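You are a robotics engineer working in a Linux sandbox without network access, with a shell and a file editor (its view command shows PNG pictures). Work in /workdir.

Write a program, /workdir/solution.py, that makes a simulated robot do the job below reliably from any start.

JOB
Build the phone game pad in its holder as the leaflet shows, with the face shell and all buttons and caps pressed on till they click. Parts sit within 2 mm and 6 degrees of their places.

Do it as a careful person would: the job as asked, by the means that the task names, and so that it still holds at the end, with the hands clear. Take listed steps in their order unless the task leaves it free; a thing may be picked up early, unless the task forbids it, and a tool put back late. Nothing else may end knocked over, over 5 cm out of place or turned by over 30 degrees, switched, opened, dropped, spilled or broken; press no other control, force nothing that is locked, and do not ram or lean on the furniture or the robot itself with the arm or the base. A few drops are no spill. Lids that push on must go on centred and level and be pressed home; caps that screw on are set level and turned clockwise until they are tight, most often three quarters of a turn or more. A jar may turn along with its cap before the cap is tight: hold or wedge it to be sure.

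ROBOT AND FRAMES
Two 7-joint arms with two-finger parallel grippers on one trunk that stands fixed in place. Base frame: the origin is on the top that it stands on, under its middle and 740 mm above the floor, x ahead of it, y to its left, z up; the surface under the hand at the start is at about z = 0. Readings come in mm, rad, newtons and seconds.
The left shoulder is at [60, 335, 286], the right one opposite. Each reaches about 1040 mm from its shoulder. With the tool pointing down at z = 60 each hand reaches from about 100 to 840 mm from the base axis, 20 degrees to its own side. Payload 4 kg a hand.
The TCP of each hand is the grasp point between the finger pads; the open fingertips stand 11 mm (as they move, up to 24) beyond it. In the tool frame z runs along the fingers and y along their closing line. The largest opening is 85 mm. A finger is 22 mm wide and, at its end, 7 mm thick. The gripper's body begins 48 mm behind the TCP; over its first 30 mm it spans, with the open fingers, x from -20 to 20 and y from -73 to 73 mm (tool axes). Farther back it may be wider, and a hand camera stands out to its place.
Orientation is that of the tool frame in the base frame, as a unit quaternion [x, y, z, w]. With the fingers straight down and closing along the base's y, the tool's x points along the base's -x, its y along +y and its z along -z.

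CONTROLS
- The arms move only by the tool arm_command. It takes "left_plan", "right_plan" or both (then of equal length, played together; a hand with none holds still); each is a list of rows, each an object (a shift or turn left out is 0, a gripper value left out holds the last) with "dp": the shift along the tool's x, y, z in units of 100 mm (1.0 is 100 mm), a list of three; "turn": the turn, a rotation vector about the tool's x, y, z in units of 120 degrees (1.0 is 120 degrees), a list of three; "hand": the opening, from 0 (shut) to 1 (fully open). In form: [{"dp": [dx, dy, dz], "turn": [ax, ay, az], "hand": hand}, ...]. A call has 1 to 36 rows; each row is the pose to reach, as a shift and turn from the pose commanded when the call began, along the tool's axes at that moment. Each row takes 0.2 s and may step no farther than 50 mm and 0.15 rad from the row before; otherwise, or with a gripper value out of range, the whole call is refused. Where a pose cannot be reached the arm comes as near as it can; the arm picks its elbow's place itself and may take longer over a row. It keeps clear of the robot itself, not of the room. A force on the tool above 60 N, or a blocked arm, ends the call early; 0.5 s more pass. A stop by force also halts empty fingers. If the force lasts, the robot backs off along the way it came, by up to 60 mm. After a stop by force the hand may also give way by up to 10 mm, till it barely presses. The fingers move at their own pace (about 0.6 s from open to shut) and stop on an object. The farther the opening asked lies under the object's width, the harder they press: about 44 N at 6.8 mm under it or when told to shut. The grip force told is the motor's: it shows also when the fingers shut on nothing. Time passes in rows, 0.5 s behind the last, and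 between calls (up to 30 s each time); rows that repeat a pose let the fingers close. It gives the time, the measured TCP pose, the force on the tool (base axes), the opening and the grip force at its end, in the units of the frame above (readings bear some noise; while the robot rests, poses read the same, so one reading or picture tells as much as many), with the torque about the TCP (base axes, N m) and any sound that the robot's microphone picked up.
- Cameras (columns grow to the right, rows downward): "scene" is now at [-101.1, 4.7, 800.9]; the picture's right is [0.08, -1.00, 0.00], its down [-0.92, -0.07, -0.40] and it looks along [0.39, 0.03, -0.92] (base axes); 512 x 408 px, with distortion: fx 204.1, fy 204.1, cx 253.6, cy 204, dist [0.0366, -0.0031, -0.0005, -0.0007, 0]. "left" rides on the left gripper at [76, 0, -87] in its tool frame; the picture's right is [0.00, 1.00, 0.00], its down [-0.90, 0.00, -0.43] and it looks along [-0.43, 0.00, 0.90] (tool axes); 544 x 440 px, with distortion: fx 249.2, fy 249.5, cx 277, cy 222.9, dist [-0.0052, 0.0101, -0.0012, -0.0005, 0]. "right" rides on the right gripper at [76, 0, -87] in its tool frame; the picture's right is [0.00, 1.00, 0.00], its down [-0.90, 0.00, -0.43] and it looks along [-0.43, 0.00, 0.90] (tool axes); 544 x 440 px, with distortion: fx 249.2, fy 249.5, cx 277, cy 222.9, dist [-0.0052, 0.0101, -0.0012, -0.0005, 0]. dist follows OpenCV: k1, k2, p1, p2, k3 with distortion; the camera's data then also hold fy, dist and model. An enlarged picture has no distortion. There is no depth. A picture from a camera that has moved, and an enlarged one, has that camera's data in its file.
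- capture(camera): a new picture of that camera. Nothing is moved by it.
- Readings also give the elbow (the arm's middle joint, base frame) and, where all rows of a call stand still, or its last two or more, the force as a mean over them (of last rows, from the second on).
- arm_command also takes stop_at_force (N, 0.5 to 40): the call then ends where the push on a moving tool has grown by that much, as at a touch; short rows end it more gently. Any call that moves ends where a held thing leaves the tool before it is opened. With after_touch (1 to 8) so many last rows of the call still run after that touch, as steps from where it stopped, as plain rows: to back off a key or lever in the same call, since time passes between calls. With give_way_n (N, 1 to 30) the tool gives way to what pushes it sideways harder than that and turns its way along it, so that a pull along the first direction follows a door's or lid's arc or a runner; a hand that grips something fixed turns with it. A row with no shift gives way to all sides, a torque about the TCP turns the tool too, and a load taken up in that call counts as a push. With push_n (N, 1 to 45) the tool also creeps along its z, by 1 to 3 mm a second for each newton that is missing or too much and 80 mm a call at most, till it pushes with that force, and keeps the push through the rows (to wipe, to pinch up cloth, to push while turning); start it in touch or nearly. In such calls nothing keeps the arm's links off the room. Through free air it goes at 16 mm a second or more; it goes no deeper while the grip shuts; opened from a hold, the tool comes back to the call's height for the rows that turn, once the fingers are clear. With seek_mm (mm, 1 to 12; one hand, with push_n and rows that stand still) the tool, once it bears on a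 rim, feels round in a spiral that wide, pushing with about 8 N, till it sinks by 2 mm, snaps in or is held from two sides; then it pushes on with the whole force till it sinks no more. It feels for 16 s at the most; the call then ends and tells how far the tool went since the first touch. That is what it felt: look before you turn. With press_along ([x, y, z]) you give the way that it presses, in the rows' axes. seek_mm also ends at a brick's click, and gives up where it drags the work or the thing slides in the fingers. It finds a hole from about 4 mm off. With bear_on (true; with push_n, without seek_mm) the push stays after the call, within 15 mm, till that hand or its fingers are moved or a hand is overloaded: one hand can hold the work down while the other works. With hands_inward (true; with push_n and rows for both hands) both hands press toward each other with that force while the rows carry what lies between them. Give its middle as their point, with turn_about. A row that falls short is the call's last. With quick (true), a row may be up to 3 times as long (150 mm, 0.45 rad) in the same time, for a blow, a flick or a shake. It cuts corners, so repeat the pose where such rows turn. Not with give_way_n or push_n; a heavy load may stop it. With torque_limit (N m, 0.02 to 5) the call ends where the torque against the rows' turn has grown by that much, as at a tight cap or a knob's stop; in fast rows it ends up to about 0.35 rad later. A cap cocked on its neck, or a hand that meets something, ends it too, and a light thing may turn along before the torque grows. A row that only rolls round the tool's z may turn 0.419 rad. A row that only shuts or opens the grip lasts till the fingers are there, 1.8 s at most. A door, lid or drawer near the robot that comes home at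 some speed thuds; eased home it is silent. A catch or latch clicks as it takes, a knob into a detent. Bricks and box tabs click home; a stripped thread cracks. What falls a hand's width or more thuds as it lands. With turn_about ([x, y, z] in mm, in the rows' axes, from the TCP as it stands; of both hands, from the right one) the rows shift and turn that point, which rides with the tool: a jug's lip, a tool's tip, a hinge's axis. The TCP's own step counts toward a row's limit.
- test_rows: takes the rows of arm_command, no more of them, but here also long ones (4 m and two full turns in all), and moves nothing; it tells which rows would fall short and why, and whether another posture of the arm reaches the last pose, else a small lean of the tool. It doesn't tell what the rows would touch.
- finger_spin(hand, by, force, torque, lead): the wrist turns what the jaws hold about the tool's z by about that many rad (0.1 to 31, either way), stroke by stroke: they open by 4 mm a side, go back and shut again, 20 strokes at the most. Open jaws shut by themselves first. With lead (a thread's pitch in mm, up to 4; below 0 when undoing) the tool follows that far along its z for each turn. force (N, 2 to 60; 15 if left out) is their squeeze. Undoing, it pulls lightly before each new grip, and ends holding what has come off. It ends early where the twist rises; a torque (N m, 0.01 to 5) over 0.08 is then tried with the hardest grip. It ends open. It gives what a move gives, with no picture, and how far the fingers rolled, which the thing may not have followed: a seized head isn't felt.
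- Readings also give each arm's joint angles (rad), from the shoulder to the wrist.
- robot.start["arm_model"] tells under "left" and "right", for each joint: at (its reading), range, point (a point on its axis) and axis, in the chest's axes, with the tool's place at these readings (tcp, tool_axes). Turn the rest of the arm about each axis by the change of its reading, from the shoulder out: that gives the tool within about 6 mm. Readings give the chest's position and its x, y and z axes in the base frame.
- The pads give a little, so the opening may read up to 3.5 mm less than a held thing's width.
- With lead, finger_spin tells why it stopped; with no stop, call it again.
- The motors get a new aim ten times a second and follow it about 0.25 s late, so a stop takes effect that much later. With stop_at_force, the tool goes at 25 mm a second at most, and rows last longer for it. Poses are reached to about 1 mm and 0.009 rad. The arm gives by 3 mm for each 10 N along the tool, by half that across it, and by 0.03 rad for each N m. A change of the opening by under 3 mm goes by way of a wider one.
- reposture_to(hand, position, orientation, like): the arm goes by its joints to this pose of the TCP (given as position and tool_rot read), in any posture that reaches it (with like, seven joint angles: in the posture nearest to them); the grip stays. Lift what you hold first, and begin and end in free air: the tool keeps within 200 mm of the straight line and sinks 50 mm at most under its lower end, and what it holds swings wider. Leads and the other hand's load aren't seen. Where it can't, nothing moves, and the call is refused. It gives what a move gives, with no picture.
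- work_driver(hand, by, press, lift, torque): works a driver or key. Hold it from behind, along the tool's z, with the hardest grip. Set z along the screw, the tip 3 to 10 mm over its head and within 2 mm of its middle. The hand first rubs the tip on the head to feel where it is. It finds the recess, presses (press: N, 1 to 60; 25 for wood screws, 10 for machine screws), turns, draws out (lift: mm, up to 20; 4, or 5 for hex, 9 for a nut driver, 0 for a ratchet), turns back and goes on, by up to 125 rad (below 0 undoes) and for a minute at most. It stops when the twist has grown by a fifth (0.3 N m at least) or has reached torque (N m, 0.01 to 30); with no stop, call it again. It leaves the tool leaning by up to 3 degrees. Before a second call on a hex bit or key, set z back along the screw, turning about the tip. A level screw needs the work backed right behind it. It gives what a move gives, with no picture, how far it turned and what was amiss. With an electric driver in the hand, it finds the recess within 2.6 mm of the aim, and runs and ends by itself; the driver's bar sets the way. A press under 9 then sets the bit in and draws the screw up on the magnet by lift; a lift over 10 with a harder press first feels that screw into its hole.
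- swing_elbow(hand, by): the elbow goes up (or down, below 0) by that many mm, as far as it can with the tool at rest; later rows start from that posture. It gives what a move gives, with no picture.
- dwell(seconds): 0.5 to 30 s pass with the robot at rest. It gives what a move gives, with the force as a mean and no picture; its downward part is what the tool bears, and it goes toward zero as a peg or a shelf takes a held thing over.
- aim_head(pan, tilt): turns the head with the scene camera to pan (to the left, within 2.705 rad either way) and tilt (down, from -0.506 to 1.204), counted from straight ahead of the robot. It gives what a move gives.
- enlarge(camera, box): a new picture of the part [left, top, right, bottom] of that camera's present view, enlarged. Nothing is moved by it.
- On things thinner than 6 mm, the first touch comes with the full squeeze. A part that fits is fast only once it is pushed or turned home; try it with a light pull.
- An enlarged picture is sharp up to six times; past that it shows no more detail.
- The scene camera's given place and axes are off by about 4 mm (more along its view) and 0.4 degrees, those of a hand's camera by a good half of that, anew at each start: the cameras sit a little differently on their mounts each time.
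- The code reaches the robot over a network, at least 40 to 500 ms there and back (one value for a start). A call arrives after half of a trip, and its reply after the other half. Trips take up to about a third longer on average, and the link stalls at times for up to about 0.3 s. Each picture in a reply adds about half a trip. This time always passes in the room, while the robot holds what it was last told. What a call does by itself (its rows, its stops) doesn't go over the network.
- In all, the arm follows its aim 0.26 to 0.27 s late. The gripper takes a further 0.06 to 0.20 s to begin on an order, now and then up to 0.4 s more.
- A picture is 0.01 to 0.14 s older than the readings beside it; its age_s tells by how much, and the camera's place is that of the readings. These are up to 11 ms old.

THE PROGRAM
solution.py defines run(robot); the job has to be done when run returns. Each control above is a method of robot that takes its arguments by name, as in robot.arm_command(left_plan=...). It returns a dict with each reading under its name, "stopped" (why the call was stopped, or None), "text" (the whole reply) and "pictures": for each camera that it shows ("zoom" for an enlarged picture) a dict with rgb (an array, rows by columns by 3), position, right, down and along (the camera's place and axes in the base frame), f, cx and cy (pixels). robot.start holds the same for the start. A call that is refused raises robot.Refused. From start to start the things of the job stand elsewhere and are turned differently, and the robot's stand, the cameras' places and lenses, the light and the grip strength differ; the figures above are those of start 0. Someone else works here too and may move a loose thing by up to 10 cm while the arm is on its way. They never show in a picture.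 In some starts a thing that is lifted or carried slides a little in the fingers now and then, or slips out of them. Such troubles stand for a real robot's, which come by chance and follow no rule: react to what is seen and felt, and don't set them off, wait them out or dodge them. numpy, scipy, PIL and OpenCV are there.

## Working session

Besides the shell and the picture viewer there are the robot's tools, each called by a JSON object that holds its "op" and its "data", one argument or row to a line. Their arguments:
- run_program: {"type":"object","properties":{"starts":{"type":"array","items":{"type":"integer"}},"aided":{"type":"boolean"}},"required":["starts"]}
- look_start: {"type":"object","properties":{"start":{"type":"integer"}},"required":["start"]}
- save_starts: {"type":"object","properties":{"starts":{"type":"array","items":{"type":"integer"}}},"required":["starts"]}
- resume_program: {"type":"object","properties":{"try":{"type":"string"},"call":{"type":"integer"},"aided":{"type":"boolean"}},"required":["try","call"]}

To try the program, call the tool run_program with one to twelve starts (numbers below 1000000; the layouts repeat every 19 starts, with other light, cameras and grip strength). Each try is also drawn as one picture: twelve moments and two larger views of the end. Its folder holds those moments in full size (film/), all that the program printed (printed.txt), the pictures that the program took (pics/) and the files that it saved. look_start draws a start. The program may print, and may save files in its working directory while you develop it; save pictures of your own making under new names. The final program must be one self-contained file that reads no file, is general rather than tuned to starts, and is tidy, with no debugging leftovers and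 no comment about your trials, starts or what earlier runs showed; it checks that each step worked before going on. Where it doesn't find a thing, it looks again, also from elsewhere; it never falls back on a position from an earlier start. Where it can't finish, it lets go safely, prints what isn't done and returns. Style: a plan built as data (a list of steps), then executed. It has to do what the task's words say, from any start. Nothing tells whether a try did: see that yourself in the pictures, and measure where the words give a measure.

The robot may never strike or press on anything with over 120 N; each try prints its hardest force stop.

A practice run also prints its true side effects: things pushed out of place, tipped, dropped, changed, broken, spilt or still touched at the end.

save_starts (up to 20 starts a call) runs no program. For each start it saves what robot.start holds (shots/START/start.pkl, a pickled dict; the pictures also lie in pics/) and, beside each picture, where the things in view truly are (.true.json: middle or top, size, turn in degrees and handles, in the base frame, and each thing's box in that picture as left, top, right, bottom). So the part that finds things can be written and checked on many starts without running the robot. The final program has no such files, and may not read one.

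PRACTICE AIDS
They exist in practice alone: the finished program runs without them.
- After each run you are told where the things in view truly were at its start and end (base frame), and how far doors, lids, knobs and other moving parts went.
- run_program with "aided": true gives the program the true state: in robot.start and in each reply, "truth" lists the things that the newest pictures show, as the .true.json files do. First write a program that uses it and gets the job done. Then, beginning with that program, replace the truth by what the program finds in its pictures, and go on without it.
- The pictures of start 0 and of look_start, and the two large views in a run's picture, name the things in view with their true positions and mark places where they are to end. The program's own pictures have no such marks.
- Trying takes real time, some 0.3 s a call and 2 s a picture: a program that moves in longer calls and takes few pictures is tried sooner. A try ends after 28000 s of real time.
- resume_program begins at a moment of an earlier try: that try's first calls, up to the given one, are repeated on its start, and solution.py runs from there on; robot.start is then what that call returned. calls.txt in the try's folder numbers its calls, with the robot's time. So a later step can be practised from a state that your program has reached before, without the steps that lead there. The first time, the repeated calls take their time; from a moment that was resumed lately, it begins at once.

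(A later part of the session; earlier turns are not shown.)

{"op": "run_program", "data": {
  "starts": [402,403,404,405,406,407,408,409,410,411,412,413],
  "aided": true
}}

```text
start 402: the program ran to its end; ended at 2037 s after 982 calls; force stops 0; side effects: none; picture: runs/026_start402/film.png
truly, at the start (base frame, mm): lower shell middle [440.0, 19.0, 9.0], turned 36.0 degrees; pad battery middle [187.0, 16.0, 4.0], turned 143.0 degrees; circuit board middle [348.0, 180.0, 14.0], turned -113.0 degrees; rumble motor middle [319.0, 444.0, 5.0], turned 171.0 degrees; contact rubber middle [561.0, 372.0, 14.0], turned -118.0 degrees; contact rubber middle [532.0, 316.0, 14.0], turned -118.0 degrees; face shell middle [583.0, -436.0, 8.0], turned -115.0 degrees; shoulder bar middle [408.0, -204.0, 6.0], turned 95.0 degrees; shoulder bar middle [350.0, -182.0, 6.0], turned 94.0 degrees; thumb cap middle [393.0, -288.0, 7.0], turned 152.0 degrees; direction cross middle [348.0, -237.0, 7.0], turned -18.0 degrees; home button middle [267.0, -255.0, 6.0], turned 124.0 degrees; play button middle [400.0, -143.0, 6.0], turned 15.0 degrees; play button middle [361.0, -350.0, 6.0], turned -98.0 degrees; play button middle [456.0, -280.0, 6.0], turned -113.0 degrees; leaflet middle [626.0, -12.0, 133.0], turned -90.0 degrees
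truly, at the end (base frame, mm): lower shell middle [303.0, -12.0, 21.0], turned -90.0 degrees; circuit board middle [303.0, -12.0, 28.0], turned -90.0 degrees; rumble motor middle [302.0, -57.0, 19.0], turned -90.0 degrees; stick module middle [291.0, 4.0, 35.0], turned -90.0 degrees; contact rubber middle [300.0, -58.0, 29.0], turned -170.0 degrees; contact rubber middle [301.0, 33.0, 29.0], turned 108.0 degrees; face shell middle [303.0, -12.0, 31.0], turned -90.0 degrees; shoulder bar middle [325.0, -46.0, 38.0], turned 91.0 degrees; thumb cap middle [291.0, 4.0, 43.0], turned 168.0 degrees; shoulder bar middle [325.0, 22.0, 38.0], turned 90.0 degrees; thumb cap middle [291.0, -29.0, 43.0], turned 152.0 degrees; direction cross middle [300.0, 34.0, 39.0], turned 0.0 degrees; home button middle [317.0, -12.0, 38.0], turned -90.0 degrees; play button middle [289.0, -58.0, 38.0], turned 148.0 degrees; play button middle [301.0, -47.0, 38.0], turned 127.0 degrees; rubber rest middle [547.0, 346.0, 6.0], turned -118.0 degrees
17  0.25  0.6  -0.18 -0.14 -0.22]
  in hand 126 [-0.95  0.26 -0.  ] share 1.00 width 17.70
  over seat [ -0.31  -0.71 -12.     0.16   0.    -0.11]
  >> {'heard': 'snap'}
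  in seat [ 0.29 -0.71  1.6  -0.24  0.08  0.38] [0.2 0.6 7.3] deep 0.60
  press 8 [ 1.01  0.5  -0.2 ] [ 0.  -0.2  1.4]
  placed 127 [0.59 0.57 0.  ] 1.00
--- 19 thumb cap 1988.9 call 953
  grip left [ 393.96 -289.1    32.3 ] -75.00 opening 28 hold [ 0.    0.   32.3   0.    0.    0.26]
  recognise thumb cap [np.float32(1.0)]
  inspect 128 thumb cap [ 392.45 -287.83    0.  ] 0.00 moved 1.97 share 1.00
  at grip False [ 0.07 -0.76  0.2   0.23  0.11 -0.11] [ 0.6 -0.4  0.1]
  shut 17.60 26.0 [ 0.04 -0.67  0.5   0.23  0.11 -0.11]
  in hand 129 [-0.66  0.38  0.  ] share 0.88 width 17.60
  over seat [ 0.39  0.02 -9.9   0.02 -0.16 -0.14]
  >> {'heard': 'snap'}
  in seat [ 0.53 -0.88  0.5  -0.09  0.07  0.02] [-1.  -0.1  7.1] deep 0.50
  press 8 [ 0.04 -0.09 -0.4 ] [0.4 0.4 1.1]
  placed 130 [0.27 0.32 0.  ] 1.00
DONE 2036.8 []
............................................................................................................................................................................................................................................................................................................................................................................................................................................................................................................................................................................................................................................................................................................................................................................................................................................................................................................................................................................................................................................................................................................................................................................................................................................................................................................................................................................................................................................................................................................................................................

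start 403: the program ran to its end; ended at 1780 s after 649 calls; force stops 0; side effects: none; picture: runs/026_start403/film.png
truly, at the start (base frame, mm): lower shell middle [125.0, 160.0, 9.0], turned -142.0 degrees; pad battery middle [424.0, -206.0, 4.0], turned 157.0 degrees; circuit board middle [364.0, 57.0, 14.0], turned -58.0 degrees; rumble motor middle [363.0, 226.0, 5.0], turned -78.0 degrees; stick module middle [483.0, 78.0, 8.0], turned 129.0 degrees; contact rubber middle [509.0, 230.0, 14.0], turned -61.0 degrees; rumble motor middle [470.0, 305.0, 5.0], turned 152.0 degrees; stick module middle [411.0, -44.0, 8.0], turned 85.0 degrees; contact rubber middle [540.0, 174.0, 14.0], turned -61.0 degrees; face shell middle [264.0, -333.0, 8.0], turned 180.0 degrees; shoulder bar middle [453.0, -363.0, 6.0], turned 130.0 degrees; thumb cap middle [476.0, -433.0, 7.0], turned -102.0 degrees; direction cross middle [379.0, -156.0, 7.0], turned 179.0 degrees; home button middle [459.0, -100.0, 6.0], turned -119.0 degrees; play button middle [319.0, -561.0, 6.0], turned -89.0 degrees; play button middle [535.0, -554.0, 6.0], turned -15.0 degrees
truly, at the end (base frame, mm): lower shell middle [302.0, -162.0, 21.0], turned -90.0 degrees; pad battery middle [302.0, -161.0, 18.0], turned -90.0 degrees; circuit board middle [302.0, -162.0, 28.0], turned -89.0 degrees; rumble motor middle [302.0, -117.0, 19.0], turned -90.0 degrees; stick module middle [291.0, -179.0, 35.0], turned 90.0 degrees; contact rubber middle [301.0, -208.0, 29.0], turned -106.0 degrees; rumble motor middle [302.0, -206.0, 19.0], turned -90.0 degrees; stick module middle [290.0, -145.0, 35.0], turned -89.0 degrees; contact rubber middle [300.0, -116.0, 29.0], turned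 -76.0 degrees; face shell middle [302.0, -162.0, 31.0], turned -90.0 degrees; shoulder bar middle [110.0, -508.0, 6.0], turned -111.0 degrees; thumb cap middle [177.0, -444.0, 7.0], turned 86.0 degrees; shoulder bar middle [365.0, -162.0, 6.0], turned -65.0 degrees; thumb cap middle [476.0, -433.0, 7.0], turned -102.0 degrees; direction cross middle [380.0, -155.0, 7.0], turned 176.0 degrees; home button middle [316.0, -161.0, 38.0], turned -89.0 degrees
4
  candidate 126 3 shoulder bar 25.04 [ 364.39 -162.26    5.8 ] tilt 180.00 rating 0.73
     truth [365.0, -162.0, 6.0] tilt 180
Recovering at the shoulder bar: no hand can get at the shoulder bar
  >> {'hardest press of base, trunk or arm so far': '60 N', 'stops so far': 2}
  >> {'hardest press of base, trunk or arm so far': '60 N', 'stops so far': 2}
  >> {'hardest press of base, trunk or arm so far': '60 N', 'stops so far': 2}
  >> {'hardest press of base, trunk or arm so far': '60 N', 'stops so far': 2}
  gather [0.44] 0.44
  attitude [0.9  0.79 0.79 0.78 0.78]
  bevel 0.47
  candidate 129 3 shoulder bar 25.04 [ 364.55 -162.3     5.8 ] tilt 180.00 rating 0.79
     truth [365.0, -162.0, 6.0] tilt 180
STOPPED the shoulder bar does not come to its place
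  >> {'hardest press of base, trunk or arm so far': '60 N', 'stops so far': 2}
DONE 1780.2 ['shoulder bar', 'shoulder bar', 'purple button', 'teal button', 'pink button', 'yellow button', 'direction cross', 'thumb cap', 'thumb cap']
............................................................................................................................................................................................................................................................................................................................................................................................................................................................................................................................................................................................................................................................................................................................................................................................................................................................................................................................................................................................................................................................................................................................................................................................................................................................................................................................................................................................................................................................................................................................................................

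start 404: the program ran to its end; ended at 1696 s after 947 calls; force stops 0; side effects: none; picture: runs/026_start404/film.png
truly, at the start (base frame, mm): lower shell middle [171.0, 93.0, 9.0], turned 59.0 degrees; pad battery middle [202.0, 393.0, 4.0], turned -176.0 degrees; circuit board middle [444.0, 211.0, 14.0], turned -83.0 degrees; rumble motor middle [420.0, 547.0, 5.0], turned -1.0 degrees; stick module middle [399.0, -71.0, 8.0], turned -9.0 degrees; contact rubber middle [583.0, 361.0, 14.0], turned -115.0 degrees; rumble motor middle [410.0, 359.0, 5.0], turned 0.0 degrees; stick module middle [314.0, 248.0, 8.0], turned 48.0 degrees; contact rubber middle [557.0, 303.0, 14.0], turned -115.0 degrees; face shell middle [243.0, -130.0, 8.0], turned -3.0 degrees; thumb cap middle [459.0, -17.0, 7.0], turned 115.0 degrees; shoulder bar middle [204.0, -77.0, 6.0], turned 2.0 degrees; thumb cap middle [344.0, -119.0, 7.0], turned -15.0 degrees; direction cross middle [444.0, -275.0, 7.0], turned 108.0 degrees; home button middle [430.0, -189.0, 6.0], turned -86.0 degrees; play button middle [298.0, -258.0, 6.0], turned -137.0 degrees
truly, at the end (base frame, mm): lower shell middle [302.0, 38.0, 21.0], turned -90.0 degrees; circuit board middle [303.0, 38.0, 28.0], turned -90.0 degrees; rumble motor middle [302.0, -6.0, 19.0], turned -90.0 degrees; stick module middle [291.0, 55.0, 35.0], turned 0.0 degrees; contact rubber middle [300.0, -7.0, 29.0], turned -100.0 degrees; rumble motor middle [303.0, 83.0, 19.0], turned -90.0 degrees; stick module middle [291.0, 22.0, 35.0], turned -1.0 degrees; contact rubber middle [302.0, 84.0, 29.0], turned -71.0 degrees; face shell middle [302.0, 38.0, 31.0], turned -91.0 degrees; shoulder bar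 middle [324.0, 4.0, 38.0], turned 89.0 degrees; thumb cap middle [291.0, 22.0, 43.0], turned 100.0 degrees; shoulder bar middle [325.0, 72.0, 39.0], turned 89.0 degrees; thumb cap middle [291.0, 55.0, 43.0], turned -1.0 degrees; direction cross middle [301.0, 84.0, 39.0], turned -180.0 degrees; home button middle [316.0, 38.0, 39.0], turned -91.0 degrees; play button middle [288.0, -8.0, 38.0], turned 58.0 degrees
.63  0.    0.07 -0.09 -0.21]
  in hand 122 [-1.07  0.08  0.  ] share 1.00 width 17.70
  over seat [  0.16  -0.19 -11.6    0.     0.16   0.09]
  >> {'heard': 'snap'}
  in seat [ 0.57  0.61  1.   -0.08  0.08  0.09] [-0.5 -0.1  5.1] deep 0.00
  press 8 [ 0.09  0.01 -0.  ] [0.  0.8 2.8]
  placed 123 [-0.8   0.61  0.  ] 0.80
--- 19 thumb cap 1646.5 call 914
  grip left [458.86 -16.21  32.3 ] -45.00 opening 28 hold [ 0.    0.   32.3   0.    0.    0.52]
  recognise thumb cap [np.float32(0.99)]
  inspect 124 thumb cap [458.71 -16.69   0.  ] 0.00 moved 0.51 share 0.99
  at grip False [0.49 0.08 0.6  0.   0.   0.03] [ 0.6 -0.1  0.4]
  shut 17.60 17.6 [ 0.28  0.15 -0.4   0.    0.    0.03]
  in hand 125 [-0.27  0.01  0.  ] share 1.00 width 17.60
  over seat [ -0.04  -0.01 -11.2    0.16   0.04   0.36]
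  >> {'heard': 'snap'}
  in seat [-0.15 -0.42  1.2   0.16  0.04  0.36] [-0.9  0.8  7.2] deep -0.40
  press 8 [ 0.33  0.04 -0.4 ] [-0.2 -0.9  2. ]
  placed 126 [ 0.21  0.46 -0.  ] 1.00
DONE 1695.7 []
............................................................................................................................................................................................................................................................................................................................................................................................................................................................................................................................................................................................................................................................................................................................................................................................................................................................................................................................................................................................................................................................................................................................................................................................................................................................................................................................................................................................................................................................................................................................................................

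start 405: the program ran to its end; ended at 2251 s after 1261 calls; force stops 0; side effects: none; picture: runs/026_start405/film.png
truly, at the start (base frame, mm): lower shell middle [237.0, 133.0, 9.0], turned -17.0 degrees; pad battery middle [323.0, 248.0, 4.0], turned 44.0 degrees; circuit board middle [426.0, 129.0, 14.0], turned -53.0 degrees; stick module middle [255.0, 418.0, 8.0], turned -112.0 degrees; contact rubber middle [425.0, 348.0, 14.0], turned -106.0 degrees; rumble motor middle [505.0, 339.0, 5.0], turned -44.0 degrees; contact rubber middle [408.0, 287.0, 14.0], turned -106.0 degrees; face shell middle [275.0, -266.0, 8.0], turned 31.0 degrees; shoulder bar middle [460.0, -150.0, 6.0], turned 179.0 degrees; thumb cap middle [381.0, -547.0, 7.0], turned 146.0 degrees; thumb cap middle [520.0, -443.0, 7.0], turned 33.0 degrees; direction cross middle [379.0, -464.0, 7.0], turned -8.0 degrees; home button middle [511.0, -291.0, 6.0], turned 161.0 degrees; play button middle [470.0, -344.0, 6.0], turned -123.0 degrees; play button middle [542.0, -316.0, 6.0], turned -143.0 degrees; play button middle [422.0, -149.0, 6.0], turned -94.0 degrees
truly, at the end (base frame, mm): lower shell middle [302.0, -62.0, 21.0], turned -90.0 degrees; pad battery middle [302.0, -62.0, 18.0], turned -90.0 degrees; circuit board middle [303.0, -61.0, 28.0], turned -90.0 degrees; stick module middle [291.0, -60.0, 35.0], turned 142.0 degrees; contact rubber middle [300.0, -107.0, 29.0], turned -104.0 degrees; rumble motor middle [302.0, -106.0, 19.0], turned -90.0 degrees; stick module middle [291.0, -45.0, 35.0], turned 90.0 degrees; contact rubber middle [301.0, -16.0, 29.0], turned 133.0 degrees; face shell middle [208.0, 165.0, 8.0], turned -90.0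 degrees; shoulder bar middle [460.0, -150.0, 6.0], turned 179.0 degrees; thumb cap middle [381.0, -547.0, 7.0], turned 146.0 degrees; shoulder bar middle [196.0, -412.0, 6.0], turned 49.0 degrees; thumb cap middle [520.0, -443.0, 7.0], turned 33.0 degrees; direction cross middle [379.0, -464.0, 7.0], turned -8.0 degrees; home button middle [511.0, -291.0, 6.0], turned 161.0 degrees; play button middle [470.0, -344.0, 6.0], turned -123.0 degrees
np.float32(0.39)]
  inspect 117 face shell [207.38 163.77   0.  ] -89.93 moved 0.17 share 0.99
  at grip False [-0.73 -0.42 -0.01  0.08  0.08 -0.09] [ 0.4 -0.2 -0.4]
  shut 60.20 28.2 [-0.33 -0.52  0.19  0.08  0.08 -0.09]
  in hand 118 [-0.59  0.09  0.12] share 0.89 width 60.20
  over seat [ -0.23  -0.25 -15.9    0.08   0.24  -0.13]
  in seat [-1.33 -0.35 -6.5  -0.    0.32 -0.13] [0.7 0.5 1.9] deep 0.19
  leant [-0.83 -0.25 -6.2  -0.08  0.24  0.35] [-0.1  0.5  5.1]
  >> {'the right tool went since the first touch': [2.5, 1.0, -0.2]}
  leant [-1.53 -3.45 -6.   -0.32 -0.    0.19] [-2.3  0.4 11.7]
Recovering at the face shell: the face shell does not go in
  set down [207.5 163.5   0. ] tilt 0.00 lean 0.00 fall 0.00
  on mat [0.4  0.77 0.2 ] [ 0.4 -0.9  0.8]
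STOPPED the face shell does not come to its place
DONE 2250.8 ['face shell', 'home button', 'shoulder bar', 'shoulder bar', 'purple button', 'teal button', 'pink button', 'yellow button', 'direction cross', 'thumb cap', 'thumb cap']
............................................................................................................................................................................................................................................................................................................................................................................................................................................................................................................................................................................................................................................................................................................................................................................................................................................................................................................................................................................................................................................................................................................................................................................................................................................................................................................................................................................................................................................................................................................................................................

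start 406: the program ran to its end; ended at 2160 s after 1106 calls; force stops 0; side effects: none; picture: runs/026_start406/film.png
truly, at the start (base frame, mm): lower shell middle [303.0, 306.0, 9.0], turned 110.0 degrees; pad battery middle [474.0, -24.0, 4.0], turned -106.0 degrees; circuit board middle [452.0, 184.0, 14.0], turned -76.0 degrees; rumble motor middle [228.0, 481.0, 5.0], turned -38.0 degrees; contact rubber middle [427.0, 457.0, 14.0], turned -91.0 degrees; rumble motor middle [363.0, 451.0, 5.0], turned -118.0 degrees; stick module middle [191.0, 173.0, 8.0], turned 129.0 degrees; contact rubber middle [426.0, 393.0, 14.0], turned -91.0 degrees; face shell middle [393.0, -254.0, 8.0], turned 80.0 degrees; shoulder bar middle [318.0, -134.0, 6.0], turned -147.0 degrees; thumb cap middle [216.0, -232.0, 7.0], turned 45.0 degrees; thumb cap middle [514.0, -130.0, 7.0], turned 174.0 degrees; direction cross middle [414.0, -47.0, 7.0], turned 82.0 degrees; home button middle [213.0, -159.0, 6.0], turned -40.0 degrees; play button middle [243.0, -67.0, 6.0], turned -157.0 degrees; play button middle [573.0, -104.0, 6.0], turned 169.0 degrees
truly, at the end (base frame, mm): lower shell middle [302.0, 88.0, 21.0], turned -90.0 degrees; circuit board middle [302.0, 88.0, 28.0], turned -90.0 degrees; rumble motor middle [302.0, 44.0, 19.0], turned -90.0 degrees; contact rubber middle [300.0, 43.0, 29.0], turned -146.0 degrees; rumble motor middle [302.0, 132.0, 19.0], turned -91.0 degrees; contact rubber middle [300.0, 134.0, 29.0], turned -75.0 degrees; face shell middle [302.0, 88.0, 31.0], turned -90.0 degrees; shoulder bar middle [325.0, 54.0, 38.0], turned -90.0 degrees; thumb cap middle [290.0, 71.0, 43.0], turned 76.0 degrees; thumb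 cap middle [290.0, 105.0, 43.0], turned -42.0 degrees; direction cross middle [300.0, 134.0, 39.0], turned 90.0 degrees; home button middle [316.0, 88.0, 38.0], turned -90.0 degrees; play button middle [289.0, 42.0, 38.0], turned -100.0 degrees; play button middle [300.0, 54.0, 38.0], turned 21.0 degrees; compact case middle [305.0, -723.0, 4.0], turned -92.0 degrees; rubber rest middle [426.0, 427.0, 6.0], turned -91.0 degrees
.04 -0.6  -0.35 -0.09  0.07]
  in hand 136 [-1.4   0.14 -0.  ] share 1.00 width 17.70
  over seat [ -0.56  -0.33 -11.1    0.08   0.24   0.1 ]
  >> {'heard': 'snap'}
  in seat [-0.07  1.47  1.2   0.08 -0.08  0.02] [-1.3 -0.2  4.8] deep -0.60
  press 8 [ 1.03  0.37 -0.2 ] [-0.9 -0.2  2. ]
  placed 137 [-0.04  1.45  0.  ] 0.76
--- 19 thumb cap 2105.3 call 1072
  grip left [ 218.52 -229.88   32.3 ] -75.00 opening 28 hold [ 0.    0.   32.3   0.    0.    0.79]
  recognise thumb cap [np.float32(1.0)]
  inspect 138 thumb cap [ 216.43 -231.01    0.  ] 0.00 moved 2.38 share 1.00
  at grip False [ 1.1   0.12 -0.8  -0.16 -0.02 -0.11] [ 0.4 -0.7  0.2]
  shut 17.90 15.4 [0.6  0.81 0.1  0.16 0.02 0.21]
  in hand 139 [-1.02  0.31 -0.  ] share 1.00 width 17.90
  over seat [ 0.62 -0.01 -9.7  -0.25 -0.02  0.11]
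  >> {'heard': 'snap'}
  in seat [ 0.05  0.84  0.6  -0.11  0.04 -0.4 ] [0.5 0.7 2.2] deep 0.10
  press 8 [ 0.44 -0.93 -0.3 ] [-0.4  0.1  1.1]
  placed 140 [ 0.54 -0.39  0.  ] 1.00
DONE 2160.3 []
............................................................................................................................................................................................................................................................................................................................................................................................................................................................................................................................................................................................................................................................................................................................................................................................................................................................................................................................................................................................................................................................................................................................................................................................................................................................................................................................................................................................................................................................................................................................................................

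start 407: the program ran to its end; ended at 1603 s after 862 calls; force stops 0; side effects: none; picture: runs/026_start407/film.png
truly, at the start (base frame, mm): lower shell middle [126.0, 133.0, 9.0], turned 65.0 degrees; pad battery middle [258.0, 305.0, 4.0], turned -97.0 degrees; circuit board middle [405.0, 325.0, 14.0], turned -75.0 degrees; rumble motor middle [356.0, 162.0, 5.0], turned 67.0 degrees; stick module middle [247.0, 232.0, 8.0], turned -31.0 degrees; contact rubber middle [528.0, 451.0, 14.0], turned -96.0 degrees; rumble motor middle [330.0, 488.0, 5.0], turned -42.0 degrees; stick module middle [214.0, 403.0, 8.0], turned -172.0 degrees; contact rubber middle [521.0, 387.0, 14.0], turned -96.0 degrees; face shell middle [195.0, -102.0, 8.0], turned 141.0 degrees; thumb cap middle [401.0, -20.0, 7.0], turned -32.0 degrees; thumb cap middle [181.0, -213.0, 7.0], turned -11.0 degrees; direction cross middle [313.0, -66.0, 7.0], turned 19.0 degrees; play button middle [378.0, -368.0, 6.0], turned -26.0 degrees; play button middle [362.0, 125.0, 6.0], turned -134.0 degrees; play button middle [505.0, -178.0, 6.0], turned 72.0 degrees
truly, at the end (base frame, mm): lower shell middle [252.0, 88.0, 21.0], turned -90.0 degrees; circuit board middle [252.0, 88.0, 28.0], turned -90.0 degrees; rumble motor middle [253.0, 132.0, 19.0], turned -90.0 degrees; stick module middle [240.0, 105.0, 35.0], turned -90.0 degrees; contact rubber middle [249.0, 42.0, 29.0], turned -170.0 degrees; rumble motor middle [252.0, 44.0, 19.0], turned -90.0 degrees; contact rubber middle [251.0, 134.0, 29.0], turned -155.0 degrees; face shell middle [252.0, 88.0, 31.0], turned -90.0 degrees; shoulder bar middle [275.0, 54.0, 38.0], turned -90.0 degrees; thumb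 cap middle [240.0, 105.0, 43.0], turned -4.0 degrees; thumb cap middle [240.0, 71.0, 43.0], turned -30.0 degrees; direction cross middle [250.0, 134.0, 39.0], turned 0.0 degrees; home button middle [266.0, 88.0, 38.0], turned -90.0 degrees; play button middle [250.0, 31.0, 38.0], turned -135.0 degrees; play button middle [239.0, 42.0, 38.0], turned 128.0 degrees; play button middle [250.0, 54.0, 38.0], turned -148.0 degrees
]
  shut 17.80 38.0 [-0.33 -0.44 -0.44  0.07 -0.15 -0.11]
  set down [ 239.5 -188.5    0. ] tilt 0.00 lean 62.82 fall 0.00
  on mat [-0.64  0.07 -0.32] [ 0.  -0.1  0.8]
  gather [1.66] 1.66
  attitude [1.11 1.01 1.   0.47 0.47]
  candidate 110 3 thumb cap 23.00 [ 239.72 -188.03    7.36] tilt 0.46 rating 1.01
     truth [239.0, -188.0, 7.0] tilt 0
  grip left [ 239.72 -188.03   32.3 ] -65.06 opening 28 hold [ 0.    0.   32.3   0.    0.    0.79]
  recognise thumb cap [np.float32(1.0)]
  inspect 113 thumb cap [ 239.16 -187.88    0.  ] 114.94 moved 0.58 share 1.00
  at grip False [-0.42 -0.24  0.4   0.1  -0.06  0.03] [ 0.2 -0.4  0.5]
  shut 17.30 35.8 [-0.42 -0.24  0.5   0.1  -0.06  0.03]
  in hand 114 [-0.3   0.32 -0.  ] share 0.87 width 17.30
  over seat [  0.15   0.26 -11.3    0.06  -0.15   0.13]
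  >> {'heard': 'snap'}
  in seat [-0.84 -0.02  0.4   0.06 -0.15  0.13] [0.2 0.1 1.2] deep 0.50
  press 8 [-0.2 -0.8 -0.4] [-0.7  0.   3.2]
  placed 115 [-0.4  -0.41  0.  ] 0.81
DONE 1602.8 []
............................................................................................................................................................................................................................................................................................................................................................................................................................................................................................................................................................................................................................................................................................................................................................................................................................................................................................................................................................................................................................................................................................................................................................................................................................................................................................................................................................................................................................................................................................................................................................

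start 408: the program ran to its end; ended at 2112 s after 1049 calls; force stops 0; side effects: none; picture: runs/026_start408/film.png
truly, at the start (base frame, mm): lower shell middle [113.0, -177.0, 9.0], turned 39.0 degrees; pad battery middle [289.0, 8.0, 4.0], turned 101.0 degrees; circuit board middle [402.0, -50.0, 14.0], turned -80.0 degrees; rumble motor middle [509.0, 306.0, 5.0], turned 165.0 degrees; stick module middle [122.0, 84.0, 8.0], turned 36.0 degrees; contact rubber middle [530.0, 231.0, 14.0], turned -107.0 degrees; rumble motor middle [271.0, 59.0, 5.0], turned -4.0 degrees; stick module middle [432.0, 239.0, 8.0], turned -162.0 degrees; contact rubber middle [511.0, 170.0, 14.0], turned -107.0 degrees; face shell middle [338.0, -326.0, 8.0], turned 3.0 degrees; thumb cap middle [290.0, -567.0, 7.0], turned 66.0 degrees; shoulder bar middle [634.0, -435.0, 6.0], turned -66.0 degrees; thumb cap middle [547.0, -416.0, 7.0], turned -57.0 degrees; direction cross middle [303.0, -401.0, 7.0], turned 62.0 degrees; play button middle [402.0, -166.0, 6.0], turned 11.0 degrees; leaflet middle [619.0, -150.0, 133.0], turned -94.0 degrees
truly, at the end (base frame, mm): lower shell middle [302.0, -161.0, 21.0], turned -90.0 degrees; circuit board middle [302.0, -161.0, 28.0], turned -90.0 degrees; rumble motor middle [302.0, -206.0, 19.0], turned -90.0 degrees; stick module middle [289.0, -144.0, 35.0], turned 90.0 degrees; contact rubber middle [300.0, -206.0, 29.0], turned -107.0 degrees; stick module middle [290.0, -177.0, 35.0], turned 90.0 degrees; contact rubber middle [300.0, -115.0, 29.0], turned -77.0 degrees; face shell middle [302.0, -161.0, 31.0], turned -90.0 degrees; shoulder bar middle [324.0, -127.0, 38.0], turned -90.0 degrees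; thumb cap middle [290.0, -177.0, 43.0], turned 141.0 degrees; shoulder bar middle [324.0, -195.0, 38.0], turned -90.0 degrees; thumb cap middle [289.0, -144.0, 43.0], turned -26.0 degrees; direction cross middle [300.0, -115.0, 39.0], turned 90.0 degrees; home button middle [316.0, -161.0, 38.0], turned -91.0 degrees; play button middle [311.0, -207.0, 38.0], turned 17.0 degrees; play button middle [300.0, -219.0, 38.0], turned 77.0 degrees
1  0.2  -0.  ]
  in hand 144 [-1.53  0.27  0.  ] share 1.00 width 17.80
  over seat [ -0.15   0.33 -10.9   -0.24   0.08  -0.18]
  >> {'heard': 'snap'}
  in seat [-0.65  0.03  1.   -0.16  0.   -0.18] [ 1.1 -0.4  1.8] deep -1.40
  press 8 [ 0.1  -0.27 -0.3 ] [-0.4 -0.6  1.4]
  placed 145 [-1.08 -1.63  0.  ] 0.94
--- 19 thumb cap 2064.3 call 1014
  grip right [ 289.2  -566.03   32.3 ] -150.00 opening 28 hold [ 0.    0.   32.3   0.    0.    0.26]
  recognise thumb cap [np.float32(1.0)]
  inspect 146 thumb cap [ 289.96 -566.89    0.  ] 0.00 moved 1.15 share 1.00
  at grip False [ 0.35 -0.28  0.2  -0.11 -0.03  0.2 ] [ 0.4 -0.6  0.9]
  shut 17.90 33.9 [ 0.39 -0.14  0.4   0.08  0.14 -0.13]
  in hand 147 [-0.29  0.23 -0.  ] share 0.88 width 17.90
  over seat [ -0.05  -0.09 -11.5    0.11  -0.23  -0.04]
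  >> {'heard': 'snap'}
  in seat [-0.71  0.46  0.2   0.11 -0.23 -0.04] [0.4 0.1 2. ] deep 0.40
  press 8 [ 0.08  0.46 -0.6 ] [-1.8 -0.4  2.2]
  placed 148 [-0.86 -0.72  0.  ] 0.96
DONE 2112.3 []
............................................................................................................................................................................................................................................................................................................................................................................................................................................................................................................................................................................................................................................................................................................................................................................................................................................................................................................................................................................................................................................................................................................................................................................................................................................................................................................................................................................................................................................................................................................................................................

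start 409: the program ran to its end; ended at 2396 s after 1038 calls; force stops 0; side effects: none; picture: runs/026_start409/film.png
truly, at the start (base frame, mm): lower shell middle [595.0, 412.0, 9.0], turned 139.0 degrees; pad battery middle [224.0, 213.0, 4.0], turned -92.0 degrees; circuit board middle [418.0, 286.0, 14.0], turned -83.0 degrees; rumble motor middle [275.0, 184.0, 5.0], turned 173.0 degrees; stick module middle [442.0, 151.0, 8.0], turned -56.0 degrees; contact rubber middle [419.0, 465.0, 14.0], turned -90.0 degrees; rumble motor middle [219.0, 295.0, 5.0], turned -52.0 degrees; stick module middle [379.0, 519.0, 8.0], turned -115.0 degrees; contact rubber middle [418.0, 401.0, 14.0], turned -90.0 degrees; face shell middle [161.0, -122.0, 8.0], turned 148.0 degrees; shoulder bar middle [261.0, -213.0, 6.0], turned -89.0 degrees; thumb cap middle [455.0, -255.0, 7.0], turned 106.0 degrees; shoulder bar middle [471.0, -156.0, 6.0], turned 156.0 degrees; thumb cap middle [434.0, -166.0, 7.0], turned 3.0 degrees; direction cross middle [442.0, -405.0, 7.0], turned -120.0 degrees; home button middle [339.0, -110.0, 6.0], turned -101.0 degrees
truly, at the end (base frame, mm): lower shell middle [302.0, 38.0, 21.0], turned -90.0 degrees; circuit board middle [303.0, 38.0, 28.0], turned -90.0 degrees; stick module middle [291.0, 55.0, 35.0], turned 0.0 degrees; contact rubber middle [300.0, -7.0, 29.0], turned 123.0 degrees; stick module middle [290.0, 22.0, 35.0], turned 180.0 degrees; contact rubber middle [301.0, 84.0, 29.0], turned -145.0 degrees; face shell middle [302.0, 38.0, 31.0], turned -90.0 degrees; thumb cap middle [290.0, 22.0, 43.0], turned 151.0 degrees; shoulder bar middle [325.0, 4.0, 38.0], turned -90.0 degrees; thumb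 cap middle [291.0, 55.0, 43.0], turned 35.0 degrees; direction cross middle [301.0, 84.0, 39.0], turned -90.0 degrees; home button middle [316.0, 38.0, 38.0], turned -90.0 degrees; play button middle [312.0, -8.0, 38.0], turned -91.0 degrees; play button middle [300.0, -20.0, 38.0], turned -109.0 degrees; play button middle [289.0, -8.0, 38.0], turned 107.0 degrees; play button middle [300.0, 4.0, 38.0], turned 8.0 degrees
7 -0.02  0.4   0.19  0.17 -0.02]
  in hand 141 [-0.91 -0.17 -0.  ] share 1.00 width 18.20
  over seat [  0.42  -0.01 -11.8   -0.07   0.35  -0.14]
  >> {'heard': 'snap'}
  in seat [ 0.62  0.33  1.2  -0.17  0.3  -0.14] [-0.4 -1.6  5.2] deep 0.40
  press 8 [ 0.76 -0.71 -0.2 ] [-0.2 -0.5  2.5]
  placed 142 [-0.8  0.1  0. ] 0.76
--- 19 thumb cap 2338.3 call 1004
  grip right [ 456.15 -256.57   32.3 ] 60.00 opening 28 hold [ 0.    0.   32.3  -0.   -0.   -2.88]
  recognise thumb cap [np.float32(0.9)]
  inspect 143 thumb cap [ 454.85 -255.6     0.  ] 0.00 moved 1.62 share 0.90
  at grip False [-0.1   0.23  0.3   0.    0.   -0.41] [0.8 1.2 0.4]
  shut 17.30 41.5 [-0.01  0.18  0.2   0.    0.   -0.1 ]
  in hand 144 [-0.35 -0.17  0.  ] share 0.96 width 17.30
  over seat [ -0.15  -0.14 -11.6    0.     0.     0.06]
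  >> {'heard': 'snap'}
  in seat [0.33 0.4  0.9  0.   0.   0.06] [-0.3 -1.7  7.8] deep 0.20
  press 8 [ 0.16 -0.16 -0.3 ] [0.1 0.1 2. ]
  placed 145 [0.29 0.08 0.  ] 0.87
DONE 2395.4 []
............................................................................................................................................................................................................................................................................................................................................................................................................................................................................................................................................................................................................................................................................................................................................................................................................................................................................................................................................................................................................................................................................................................................................................................................................................................................................................................................................................................................................................................................................................................................................................

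start 410: the program ran to its end; ended at 1917 s after 985 calls; force stops 0; side effects: none; picture: runs/026_start410/film.png
truly, at the start (base frame, mm): lower shell middle [418.0, 55.0, 9.0], turned 113.0 degrees; pad battery middle [229.0, 377.0, 4.0], turned 140.0 degrees; circuit board middle [433.0, 382.0, 14.0], turned -89.0 degrees; rumble motor middle [438.0, 264.0, 5.0], turned 128.0 degrees; stick module middle [343.0, 483.0, 8.0], turned 13.0 degrees; contact rubber middle [481.0, 565.0, 14.0], turned -57.0 degrees; rumble motor middle [360.0, 353.0, 5.0], turned 133.0 degrees; contact rubber middle [516.0, 512.0, 14.0], turned -57.0 degrees; face shell middle [131.0, -80.0, 8.0], turned 20.0 degrees; shoulder bar middle [382.0, -234.0, 6.0], turned 50.0 degrees; thumb cap middle [456.0, -121.0, 7.0], turned 29.0 degrees; shoulder bar middle [495.0, -112.0, 6.0], turned -60.0 degrees; thumb cap middle [274.0, -47.0, 7.0], turned 137.0 degrees; direction cross middle [487.0, -53.0, 7.0], turned -87.0 degrees; home button middle [242.0, 15.0, 6.0], turned -48.0 degrees; play button middle [321.0, -239.0, 6.0], turned 109.0 degrees
truly, at the end (base frame, mm): lower shell middle [302.0, 138.0, 21.0], turned -90.0 degrees; circuit board middle [302.0, 137.0, 28.0], turned -90.0 degrees; rumble motor middle [302.0, 182.0, 19.0], turned -90.0 degrees; stick module middle [290.0, 154.0, 35.0], turned -90.0 degrees; contact rubber middle [301.0, 92.0, 29.0], turned 85.0 degrees; rumble motor middle [303.0, 94.0, 19.0], turned -90.0 degrees; contact rubber middle [301.0, 183.0, 29.0], turned -71.0 degrees; face shell middle [302.0, 138.0, 31.0], turned -90.0 degrees; shoulder bar middle [325.0, 104.0, 38.0], turned 90.0 degrees; thumb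 cap middle [290.0, 121.0, 43.0], turned 30.0 degrees; thumb cap middle [290.0, 154.0, 43.0], turned 123.0 degrees; direction cross middle [300.0, 184.0, 39.0], turned -89.0 degrees; home button middle [316.0, 138.0, 38.0], turned -90.0 degrees; play button middle [289.0, 92.0, 38.0], turned 150.0 degrees; play button middle [301.0, 103.0, 38.0], turned 148.0 degrees; compact case middle [304.0, -673.0, 4.0], turned -92.0 degrees
5 -0.3   0.23 -0.1   0.16]
  in hand 123 [-0.76  0.03  0.  ] share 0.77 width 17.50
  over seat [  0.03  -1.54 -10.9   -0.16   0.02  -0.2 ]
  >> {'heard': 'snap'}
  in seat [ 0.44  0.42  0.6  -0.14  0.18 -0.11] [0.5 0.4 4.6] deep -0.30
  press 8 [ 0.13  0.52 -0.3 ] [ 0.1 -0.5  3.3]
  placed 124 [-0.13  0.39 -0.  ] 0.76
--- 19 thumb cap 1860.5 call 952
  grip left [ 456.12 -122.24   32.3 ] -45.00 opening 28 hold [ 0.    0.   32.3   0.    0.    0.79]
  recognise thumb cap [np.float32(1.0)]
  inspect 125 thumb cap [ 455.39 -121.31    0.  ] 0.00 moved 1.19 share 1.00
  at grip False [ 0.14 -0.29  0.8  -0.06  0.15 -0.08] [0.7 0.  0.7]
  shut 17.40 26.1 [ 0.28 -0.29  0.9  -0.09 -0.21 -0.08]
  in hand 126 [ 0.52 -0.24 -0.  ] share 0.80 width 17.40
  over seat [  0.32   0.17 -11.     0.34   0.23  -0.25]
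  >> {'heard': 'snap'}
  in seat [-0.53 -0.26  0.2  -0.19  0.45 -0.25] [-0.2 -0.6  1.9] deep 0.90
  press 8 [-0.1  0.3 -0.3] [0.  0.5 1. ]
  placed 127 [ 1.03 -0.99 -0.  ] 1.00
DONE 1917.3 []
............................................................................................................................................................................................................................................................................................................................................................................................................................................................................................................................................................................................................................................................................................................................................................................................................................................................................................................................................................................................................................................................................................................................................................................................................................................................................................................................................................................................................................................................................................................................................................

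start 411: the program ran to its end; ended at 1632 s after 867 calls; force stops 0; side effects: none; picture: runs/026_start411/film.png
truly, at the start (base frame, mm): lower shell middle [178.0, 225.0, 9.0], turned -72.0 degrees; pad battery middle [416.0, -76.0, 4.0], turned 153.0 degrees; circuit board middle [366.0, 229.0, 14.0], turned -85.0 degrees; rumble motor middle [375.0, 487.0, 5.0], turned 8.0 degrees; stick module middle [451.0, 121.0, 8.0], turned -8.0 degrees; contact rubber middle [501.0, 407.0, 14.0], turned -91.0 degrees; rumble motor middle [280.0, 499.0, 5.0], turned 149.0 degrees; stick module middle [258.0, 240.0, 8.0], turned -170.0 degrees; contact rubber middle [500.0, 343.0, 14.0], turned -91.0 degrees; face shell middle [120.0, 16.0, 8.0], turned -101.0 degrees; shoulder bar middle [272.0, -272.0, 6.0], turned -74.0 degrees; thumb cap middle [389.0, -284.0, 7.0], turned -48.0 degrees; shoulder bar middle [223.0, -349.0, 6.0], turned 12.0 degrees; thumb cap middle [554.0, -337.0, 7.0], turned 168.0 degrees; direction cross middle [196.0, -65.0, 7.0], turned 52.0 degrees; home button middle [539.0, -300.0, 6.0], turned 135.0 degrees
truly, at the end (base frame, mm): lower shell middle [302.0, 38.0, 21.0], turned -90.0 degrees; pad battery middle [303.0, 38.0, 18.0], turned -90.0 degrees; circuit board middle [303.0, 39.0, 28.0], turned -90.0 degrees; rumble motor middle [303.0, 82.0, 19.0], turned -89.0 degrees; stick module middle [291.0, 55.0, 35.0], turned 90.0 degrees; contact rubber middle [300.0, -7.0, 29.0], turned -106.0 degrees; rumble motor middle [302.0, -6.0, 19.0], turned -90.0 degrees; stick module middle [291.0, 22.0, 35.0], turned -180.0 degrees; contact rubber middle [301.0, 85.0, 29.0], turned -77.0 degrees; face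 shell middle [302.0, 38.0, 31.0], turned -90.0 degrees; thumb cap middle [291.0, 55.0, 43.0], turned 12.0 degrees; shoulder bar middle [325.0, 4.0, 38.0], turned 90.0 degrees; thumb cap middle [291.0, 22.0, 43.0], turned 59.0 degrees; direction cross middle [301.0, 84.0, 39.0], turned 0.0 degrees; home button middle [316.0, 38.0, 38.0], turned -91.0 degrees; play button middle [312.0, -8.0, 38.0], turned 89.0 degrees
0.3 -0.2]
  shut 18.00 19.5 [ 0.03  0.76 -0.45 -0.    0.   -0.29]
  set down [431.5 -76.5   0. ] tilt 0.00 lean 62.86 fall 0.00
  on mat [-0.25  0.34 -0.02] [0.3 0.4 0.4]
  gather [1.64] 1.64
  attitude [1.1  0.98 0.98 0.49 0.48]
  candidate 113 3 thumb cap 23.00 [431.48 -77.03   7.67] tilt 0.71 rating 0.98
     truth [431.0, -77.0, 7.0] tilt 0
  grip right [431.48 -77.03  32.3 ] 119.06 opening 28 hold [ 0.    0.   32.3  -0.   -0.   -2.36]
  recognise thumb cap [np.float32(0.94)]
  inspect 116 thumb cap [431.75 -77.28   0.  ] -60.94 moved 0.37 share 0.94
  at grip False [-0.25 -0.2   0.4   0.    0.   -0.17] [-0.4 -0.3 -0.5]
  shut 17.80 19.3 [-0.29 -0.34  0.5   0.    0.   -0.17]
  in hand 117 [-0.36  0.06 -0.  ] share 0.86 width 17.80
  over seat [ -0.24   0.32 -11.7    0.03  -0.51   0.06]
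  >> {'heard': 'snap'}
  in seat [-0.02  0.96  0.9  -0.15 -0.06  0.06] [ 0.  -2.1  7.5] deep 0.50
  press 8 [-0.81  0.18 -0.3 ] [-0.4  0.1  1.7]
  placed 118 [-0.49  0.59 -0.  ] 0.92
DONE 1632.1 []
............................................................................................................................................................................................................................................................................................................................................................................................................................................................................................................................................................................................................................................................................................................................................................................................................................................................................................................................................................................................................................................................................................................................................................................................................................................................................................................................................................................................................................................................................................................................................................

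start 412: the program ran to its end; ended at 1899 s after 952 calls; force stops 0; side effects: none; picture: runs/026_start412/film.png
truly, at the start (base frame, mm): lower shell middle [303.0, 517.0, 9.0], turned 12.0 degrees; pad battery middle [146.0, 330.0, 4.0], turned 2.0 degrees; circuit board middle [423.0, 205.0, 14.0], turned -60.0 degrees; rumble motor middle [303.0, 334.0, 5.0], turned -23.0 degrees; stick module middle [354.0, 447.0, 8.0], turned -156.0 degrees; contact rubber middle [487.0, 377.0, 14.0], turned -120.0 degrees; rumble motor middle [621.0, 350.0, 5.0], turned -170.0 degrees; stick module middle [403.0, 339.0, 8.0], turned -170.0 degrees; contact rubber middle [455.0, 322.0, 14.0], turned -120.0 degrees; face shell middle [156.0, -26.0, 8.0], turned -48.0 degrees; shoulder bar middle [481.0, -254.0, 6.0], turned 171.0 degrees; thumb cap middle [289.0, -117.0, 7.0], turned 79.0 degrees; thumb cap middle [128.0, -286.0, 7.0], turned 97.0 degrees; direction cross middle [401.0, 62.0, 7.0], turned 72.0 degrees; home button middle [348.0, -98.0, 6.0], turned 140.0 degrees; play button middle [485.0, -87.0, 6.0], turned 139.0 degrees
truly, at the end (base frame, mm): lower shell middle [302.0, 39.0, 21.0], turned -90.0 degrees; circuit board middle [303.0, 39.0, 28.0], turned -90.0 degrees; rumble motor middle [302.0, 82.0, 19.0], turned -90.0 degrees; stick module middle [291.0, 23.0, 35.0], turned -180.0 degrees; contact rubber middle [301.0, -6.0, 29.0], turned -105.0 degrees; rumble motor middle [302.0, -6.0, 19.0], turned -90.0 degrees; stick module middle [291.0, 56.0, 35.0], turned -180.0 degrees; contact rubber middle [301.0, 85.0, 29.0], turned -73.0 degrees; face shell middle [302.0, 39.0, 31.0], turned -90.0 degrees; shoulder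 bar middle [325.0, 5.0, 38.0], turned 90.0 degrees; thumb cap middle [291.0, 56.0, 43.0], turned 95.0 degrees; thumb cap middle [291.0, 23.0, 43.0], turned 118.0 degrees; direction cross middle [300.0, 85.0, 39.0], turned 90.0 degrees; home button middle [316.0, 39.0, 38.0], turned 90.0 degrees; play button middle [312.0, -7.0, 38.0], turned 171.0 degrees; play button middle [301.0, -19.0, 38.0], turned -107.0 degrees
nise thumb cap [np.float32(0.82)]
  inspect 129 thumb cap [ 126.68 -286.58    0.  ] 0.00 moved 0.89 share 0.82
  at grip False [ 0.34 -0.68 -0.48 -0.03  0.09 -0.11] [ 0.5  0.3 -0.4]
  shut 17.70 18.3 [-0.05 -0.68 -0.69  0.07  0.09 -0.14]
  set down [ 223.5 -124.5    0. ] tilt 0.00 lean 35.00 fall 0.00
  on mat [ 0.38 -0.9  -0.5 ] [ 0.1 -0.4  0.8]
  grip right [ 223.88 -125.4    32.3 ] 90.04 opening 28 hold [ 0.    0.   32.3  -0.   -0.   -2.88]
  recognise thumb cap [np.float32(0.89)]
  inspect 130 thumb cap [ 225.47 -125.5     0.  ] 0.04 moved 1.60 share 0.89
  at grip False [-0.4  -0.47 -0.2   0.   -0.16  0.2 ] [-0.7  0.1  0.2]
  shut 17.80 17.7 [-0.4  -0.47 -0.1   0.08 -0.24 -0.28]
  in hand 131 [-1.23  0.42  0.  ] share 0.98 width 17.80
  over seat [ 0.05 -0.39 -9.9  -0.16 -0.02  0.05]
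  in seat [-0.03  0.31  2.5  -0.09  0.07  0.05] [-0.5 -0.5  3.6] deep -0.10
  >> {'heard': 'snap'}
  press 8 [ 1.03  1.02 -0.4 ] [-0.9 -0.5  2.4]
  placed 132 [-0.35  1.35  0.  ] 0.87
DONE 1899.0 []
............................................................................................................................................................................................................................................................................................................................................................................................................................................................................................................................................................................................................................................................................................................................................................................................................................................................................................................................................................................................................................................................................................................................................................................................................................................................................................................................................................................................................................................................................................................................................................

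start 413: the program ran to its end; ended at 2531 s after 1212 calls; force stops 0; side effects: none; picture: runs/026_start413/film.png
truly, at the start (base frame, mm): lower shell middle [433.0, -86.0, 9.0], turned -70.0 degrees; pad battery middle [195.0, 281.0, 4.0], turned -20.0 degrees; circuit board middle [411.0, 115.0, 14.0], turned -65.0 degrees; rumble motor middle [446.0, 270.0, 5.0], turned 16.0 degrees; stick module middle [63.0, 106.0, 8.0], turned -94.0 degrees; contact rubber middle [326.0, 338.0, 14.0], turned -102.0 degrees; rumble motor middle [312.0, 201.0, 5.0], turned -34.0 degrees; stick module middle [498.0, 90.0, 8.0], turned 46.0 degrees; contact rubber middle [312.0, 276.0, 14.0], turned -102.0 degrees; face shell middle [214.0, -297.0, 8.0], turned 173.0 degrees; shoulder bar middle [402.0, -512.0, 6.0], turned 170.0 degrees; thumb cap middle [323.0, -429.0, 7.0], turned -82.0 degrees; shoulder bar middle [326.0, -244.0, 6.0], turned -14.0 degrees; direction cross middle [420.0, -422.0, 7.0], turned 47.0 degrees; home button middle [334.0, -562.0, 6.0], turned 72.0 degrees; play button middle [490.0, -233.0, 6.0], turned 156.0 degrees
truly, at the end (base frame, mm): lower shell middle [303.0, -62.0, 21.0], turned -90.0 degrees; circuit board middle [303.0, -62.0, 28.0], turned -90.0 degrees; rumble motor middle [302.0, -106.0, 19.0], turned -90.0 degrees; contact rubber middle [300.0, -108.0, 29.0], turned -103.0 degrees; rumble motor middle [302.0, -18.0, 19.0], turned -90.0 degrees; stick module middle [290.0, -46.0, 35.0], turned 0.0 degrees; contact rubber middle [301.0, -16.0, 29.0], turned 96.0 degrees; face shell middle [303.0, -62.0, 31.0], turned -90.0 degrees; shoulder bar middle [325.0, -96.0, 38.0], turned -90.0 degrees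; thumb cap middle [290.0, -46.0, 43.0], turned -30.0 degrees; shoulder bar middle [325.0, -28.0, 38.0], turned 90.0 degrees; thumb cap middle [291.0, -79.0, 43.0], turned 114.0 degrees; direction cross middle [301.0, -16.0, 39.0], turned 89.0 degrees; home button middle [317.0, -62.0, 38.0], turned 90.0 degrees; play button middle [312.0, -108.0, 38.0], turned -146.0 degrees; play button middle [300.0, -119.0, 38.0], turned 5.0 degrees
cognise thumb cap [np.float32(0.83)]
  inspect 154 thumb cap [ 210.38 -410.31    0.  ] 0.00 moved 2.02 share 0.83
  at grip False [-0.56 -0.33  0.19  0.13 -0.22 -0.52] [ 0.4 -0.1  0.2]
  shut 17.50 17.3 [-0.49 -0.35  0.07  0.03 -0.09 -0.51]
  set down [ 239.5 -236.5    0. ] tilt 0.00 lean 15.00 fall 0.00
  on mat [0.57 0.23 0.1 ] [-0.3  0.2 -0.2]
  grip left [ 240.07 -236.27   32.3 ] -75.15 opening 28 hold [ 0.    0.   32.3   0.    0.    0.52]
  recognise thumb cap [np.float32(1.0)]
  inspect 155 thumb cap [ 240.23 -236.67    0.  ] -0.15 moved 0.43 share 1.00
  at grip False [-0.24 -0.13  0.4   0.07  0.09  0.05] [0.2 0.4 0.3]
  shut 17.90 19.8 [-0.02 -0.18 -0.4   0.18 -0.14 -0.02]
  in hand 156 [-0.53 -0.02 -0.  ] share 0.65 width 17.90
  over seat [  0.3    0.06 -10.6   -0.06  -0.1    0.  ]
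  >> {'heard': 'snap'}
  in seat [ 0.44  0.02 -0.2  -0.06 -0.1   0.  ] [0.2 0.4 2.2] deep -0.40
  press 8 [ 0.48 -0.29 -0.4 ] [ 0.9 -0.4  1.6]
  placed 157 [ 0.89  0.17 -0.  ] 0.92
DONE 2530.8 []
............................................................................................................................................................................................................................................................................................................................................................................................................................................................................................................................................................................................................................................................................................................................................................................................................................................................................................................................................................................................................................................................................................................................................................................................................................................................................................................................................................................................................................................................................................................................................................
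```

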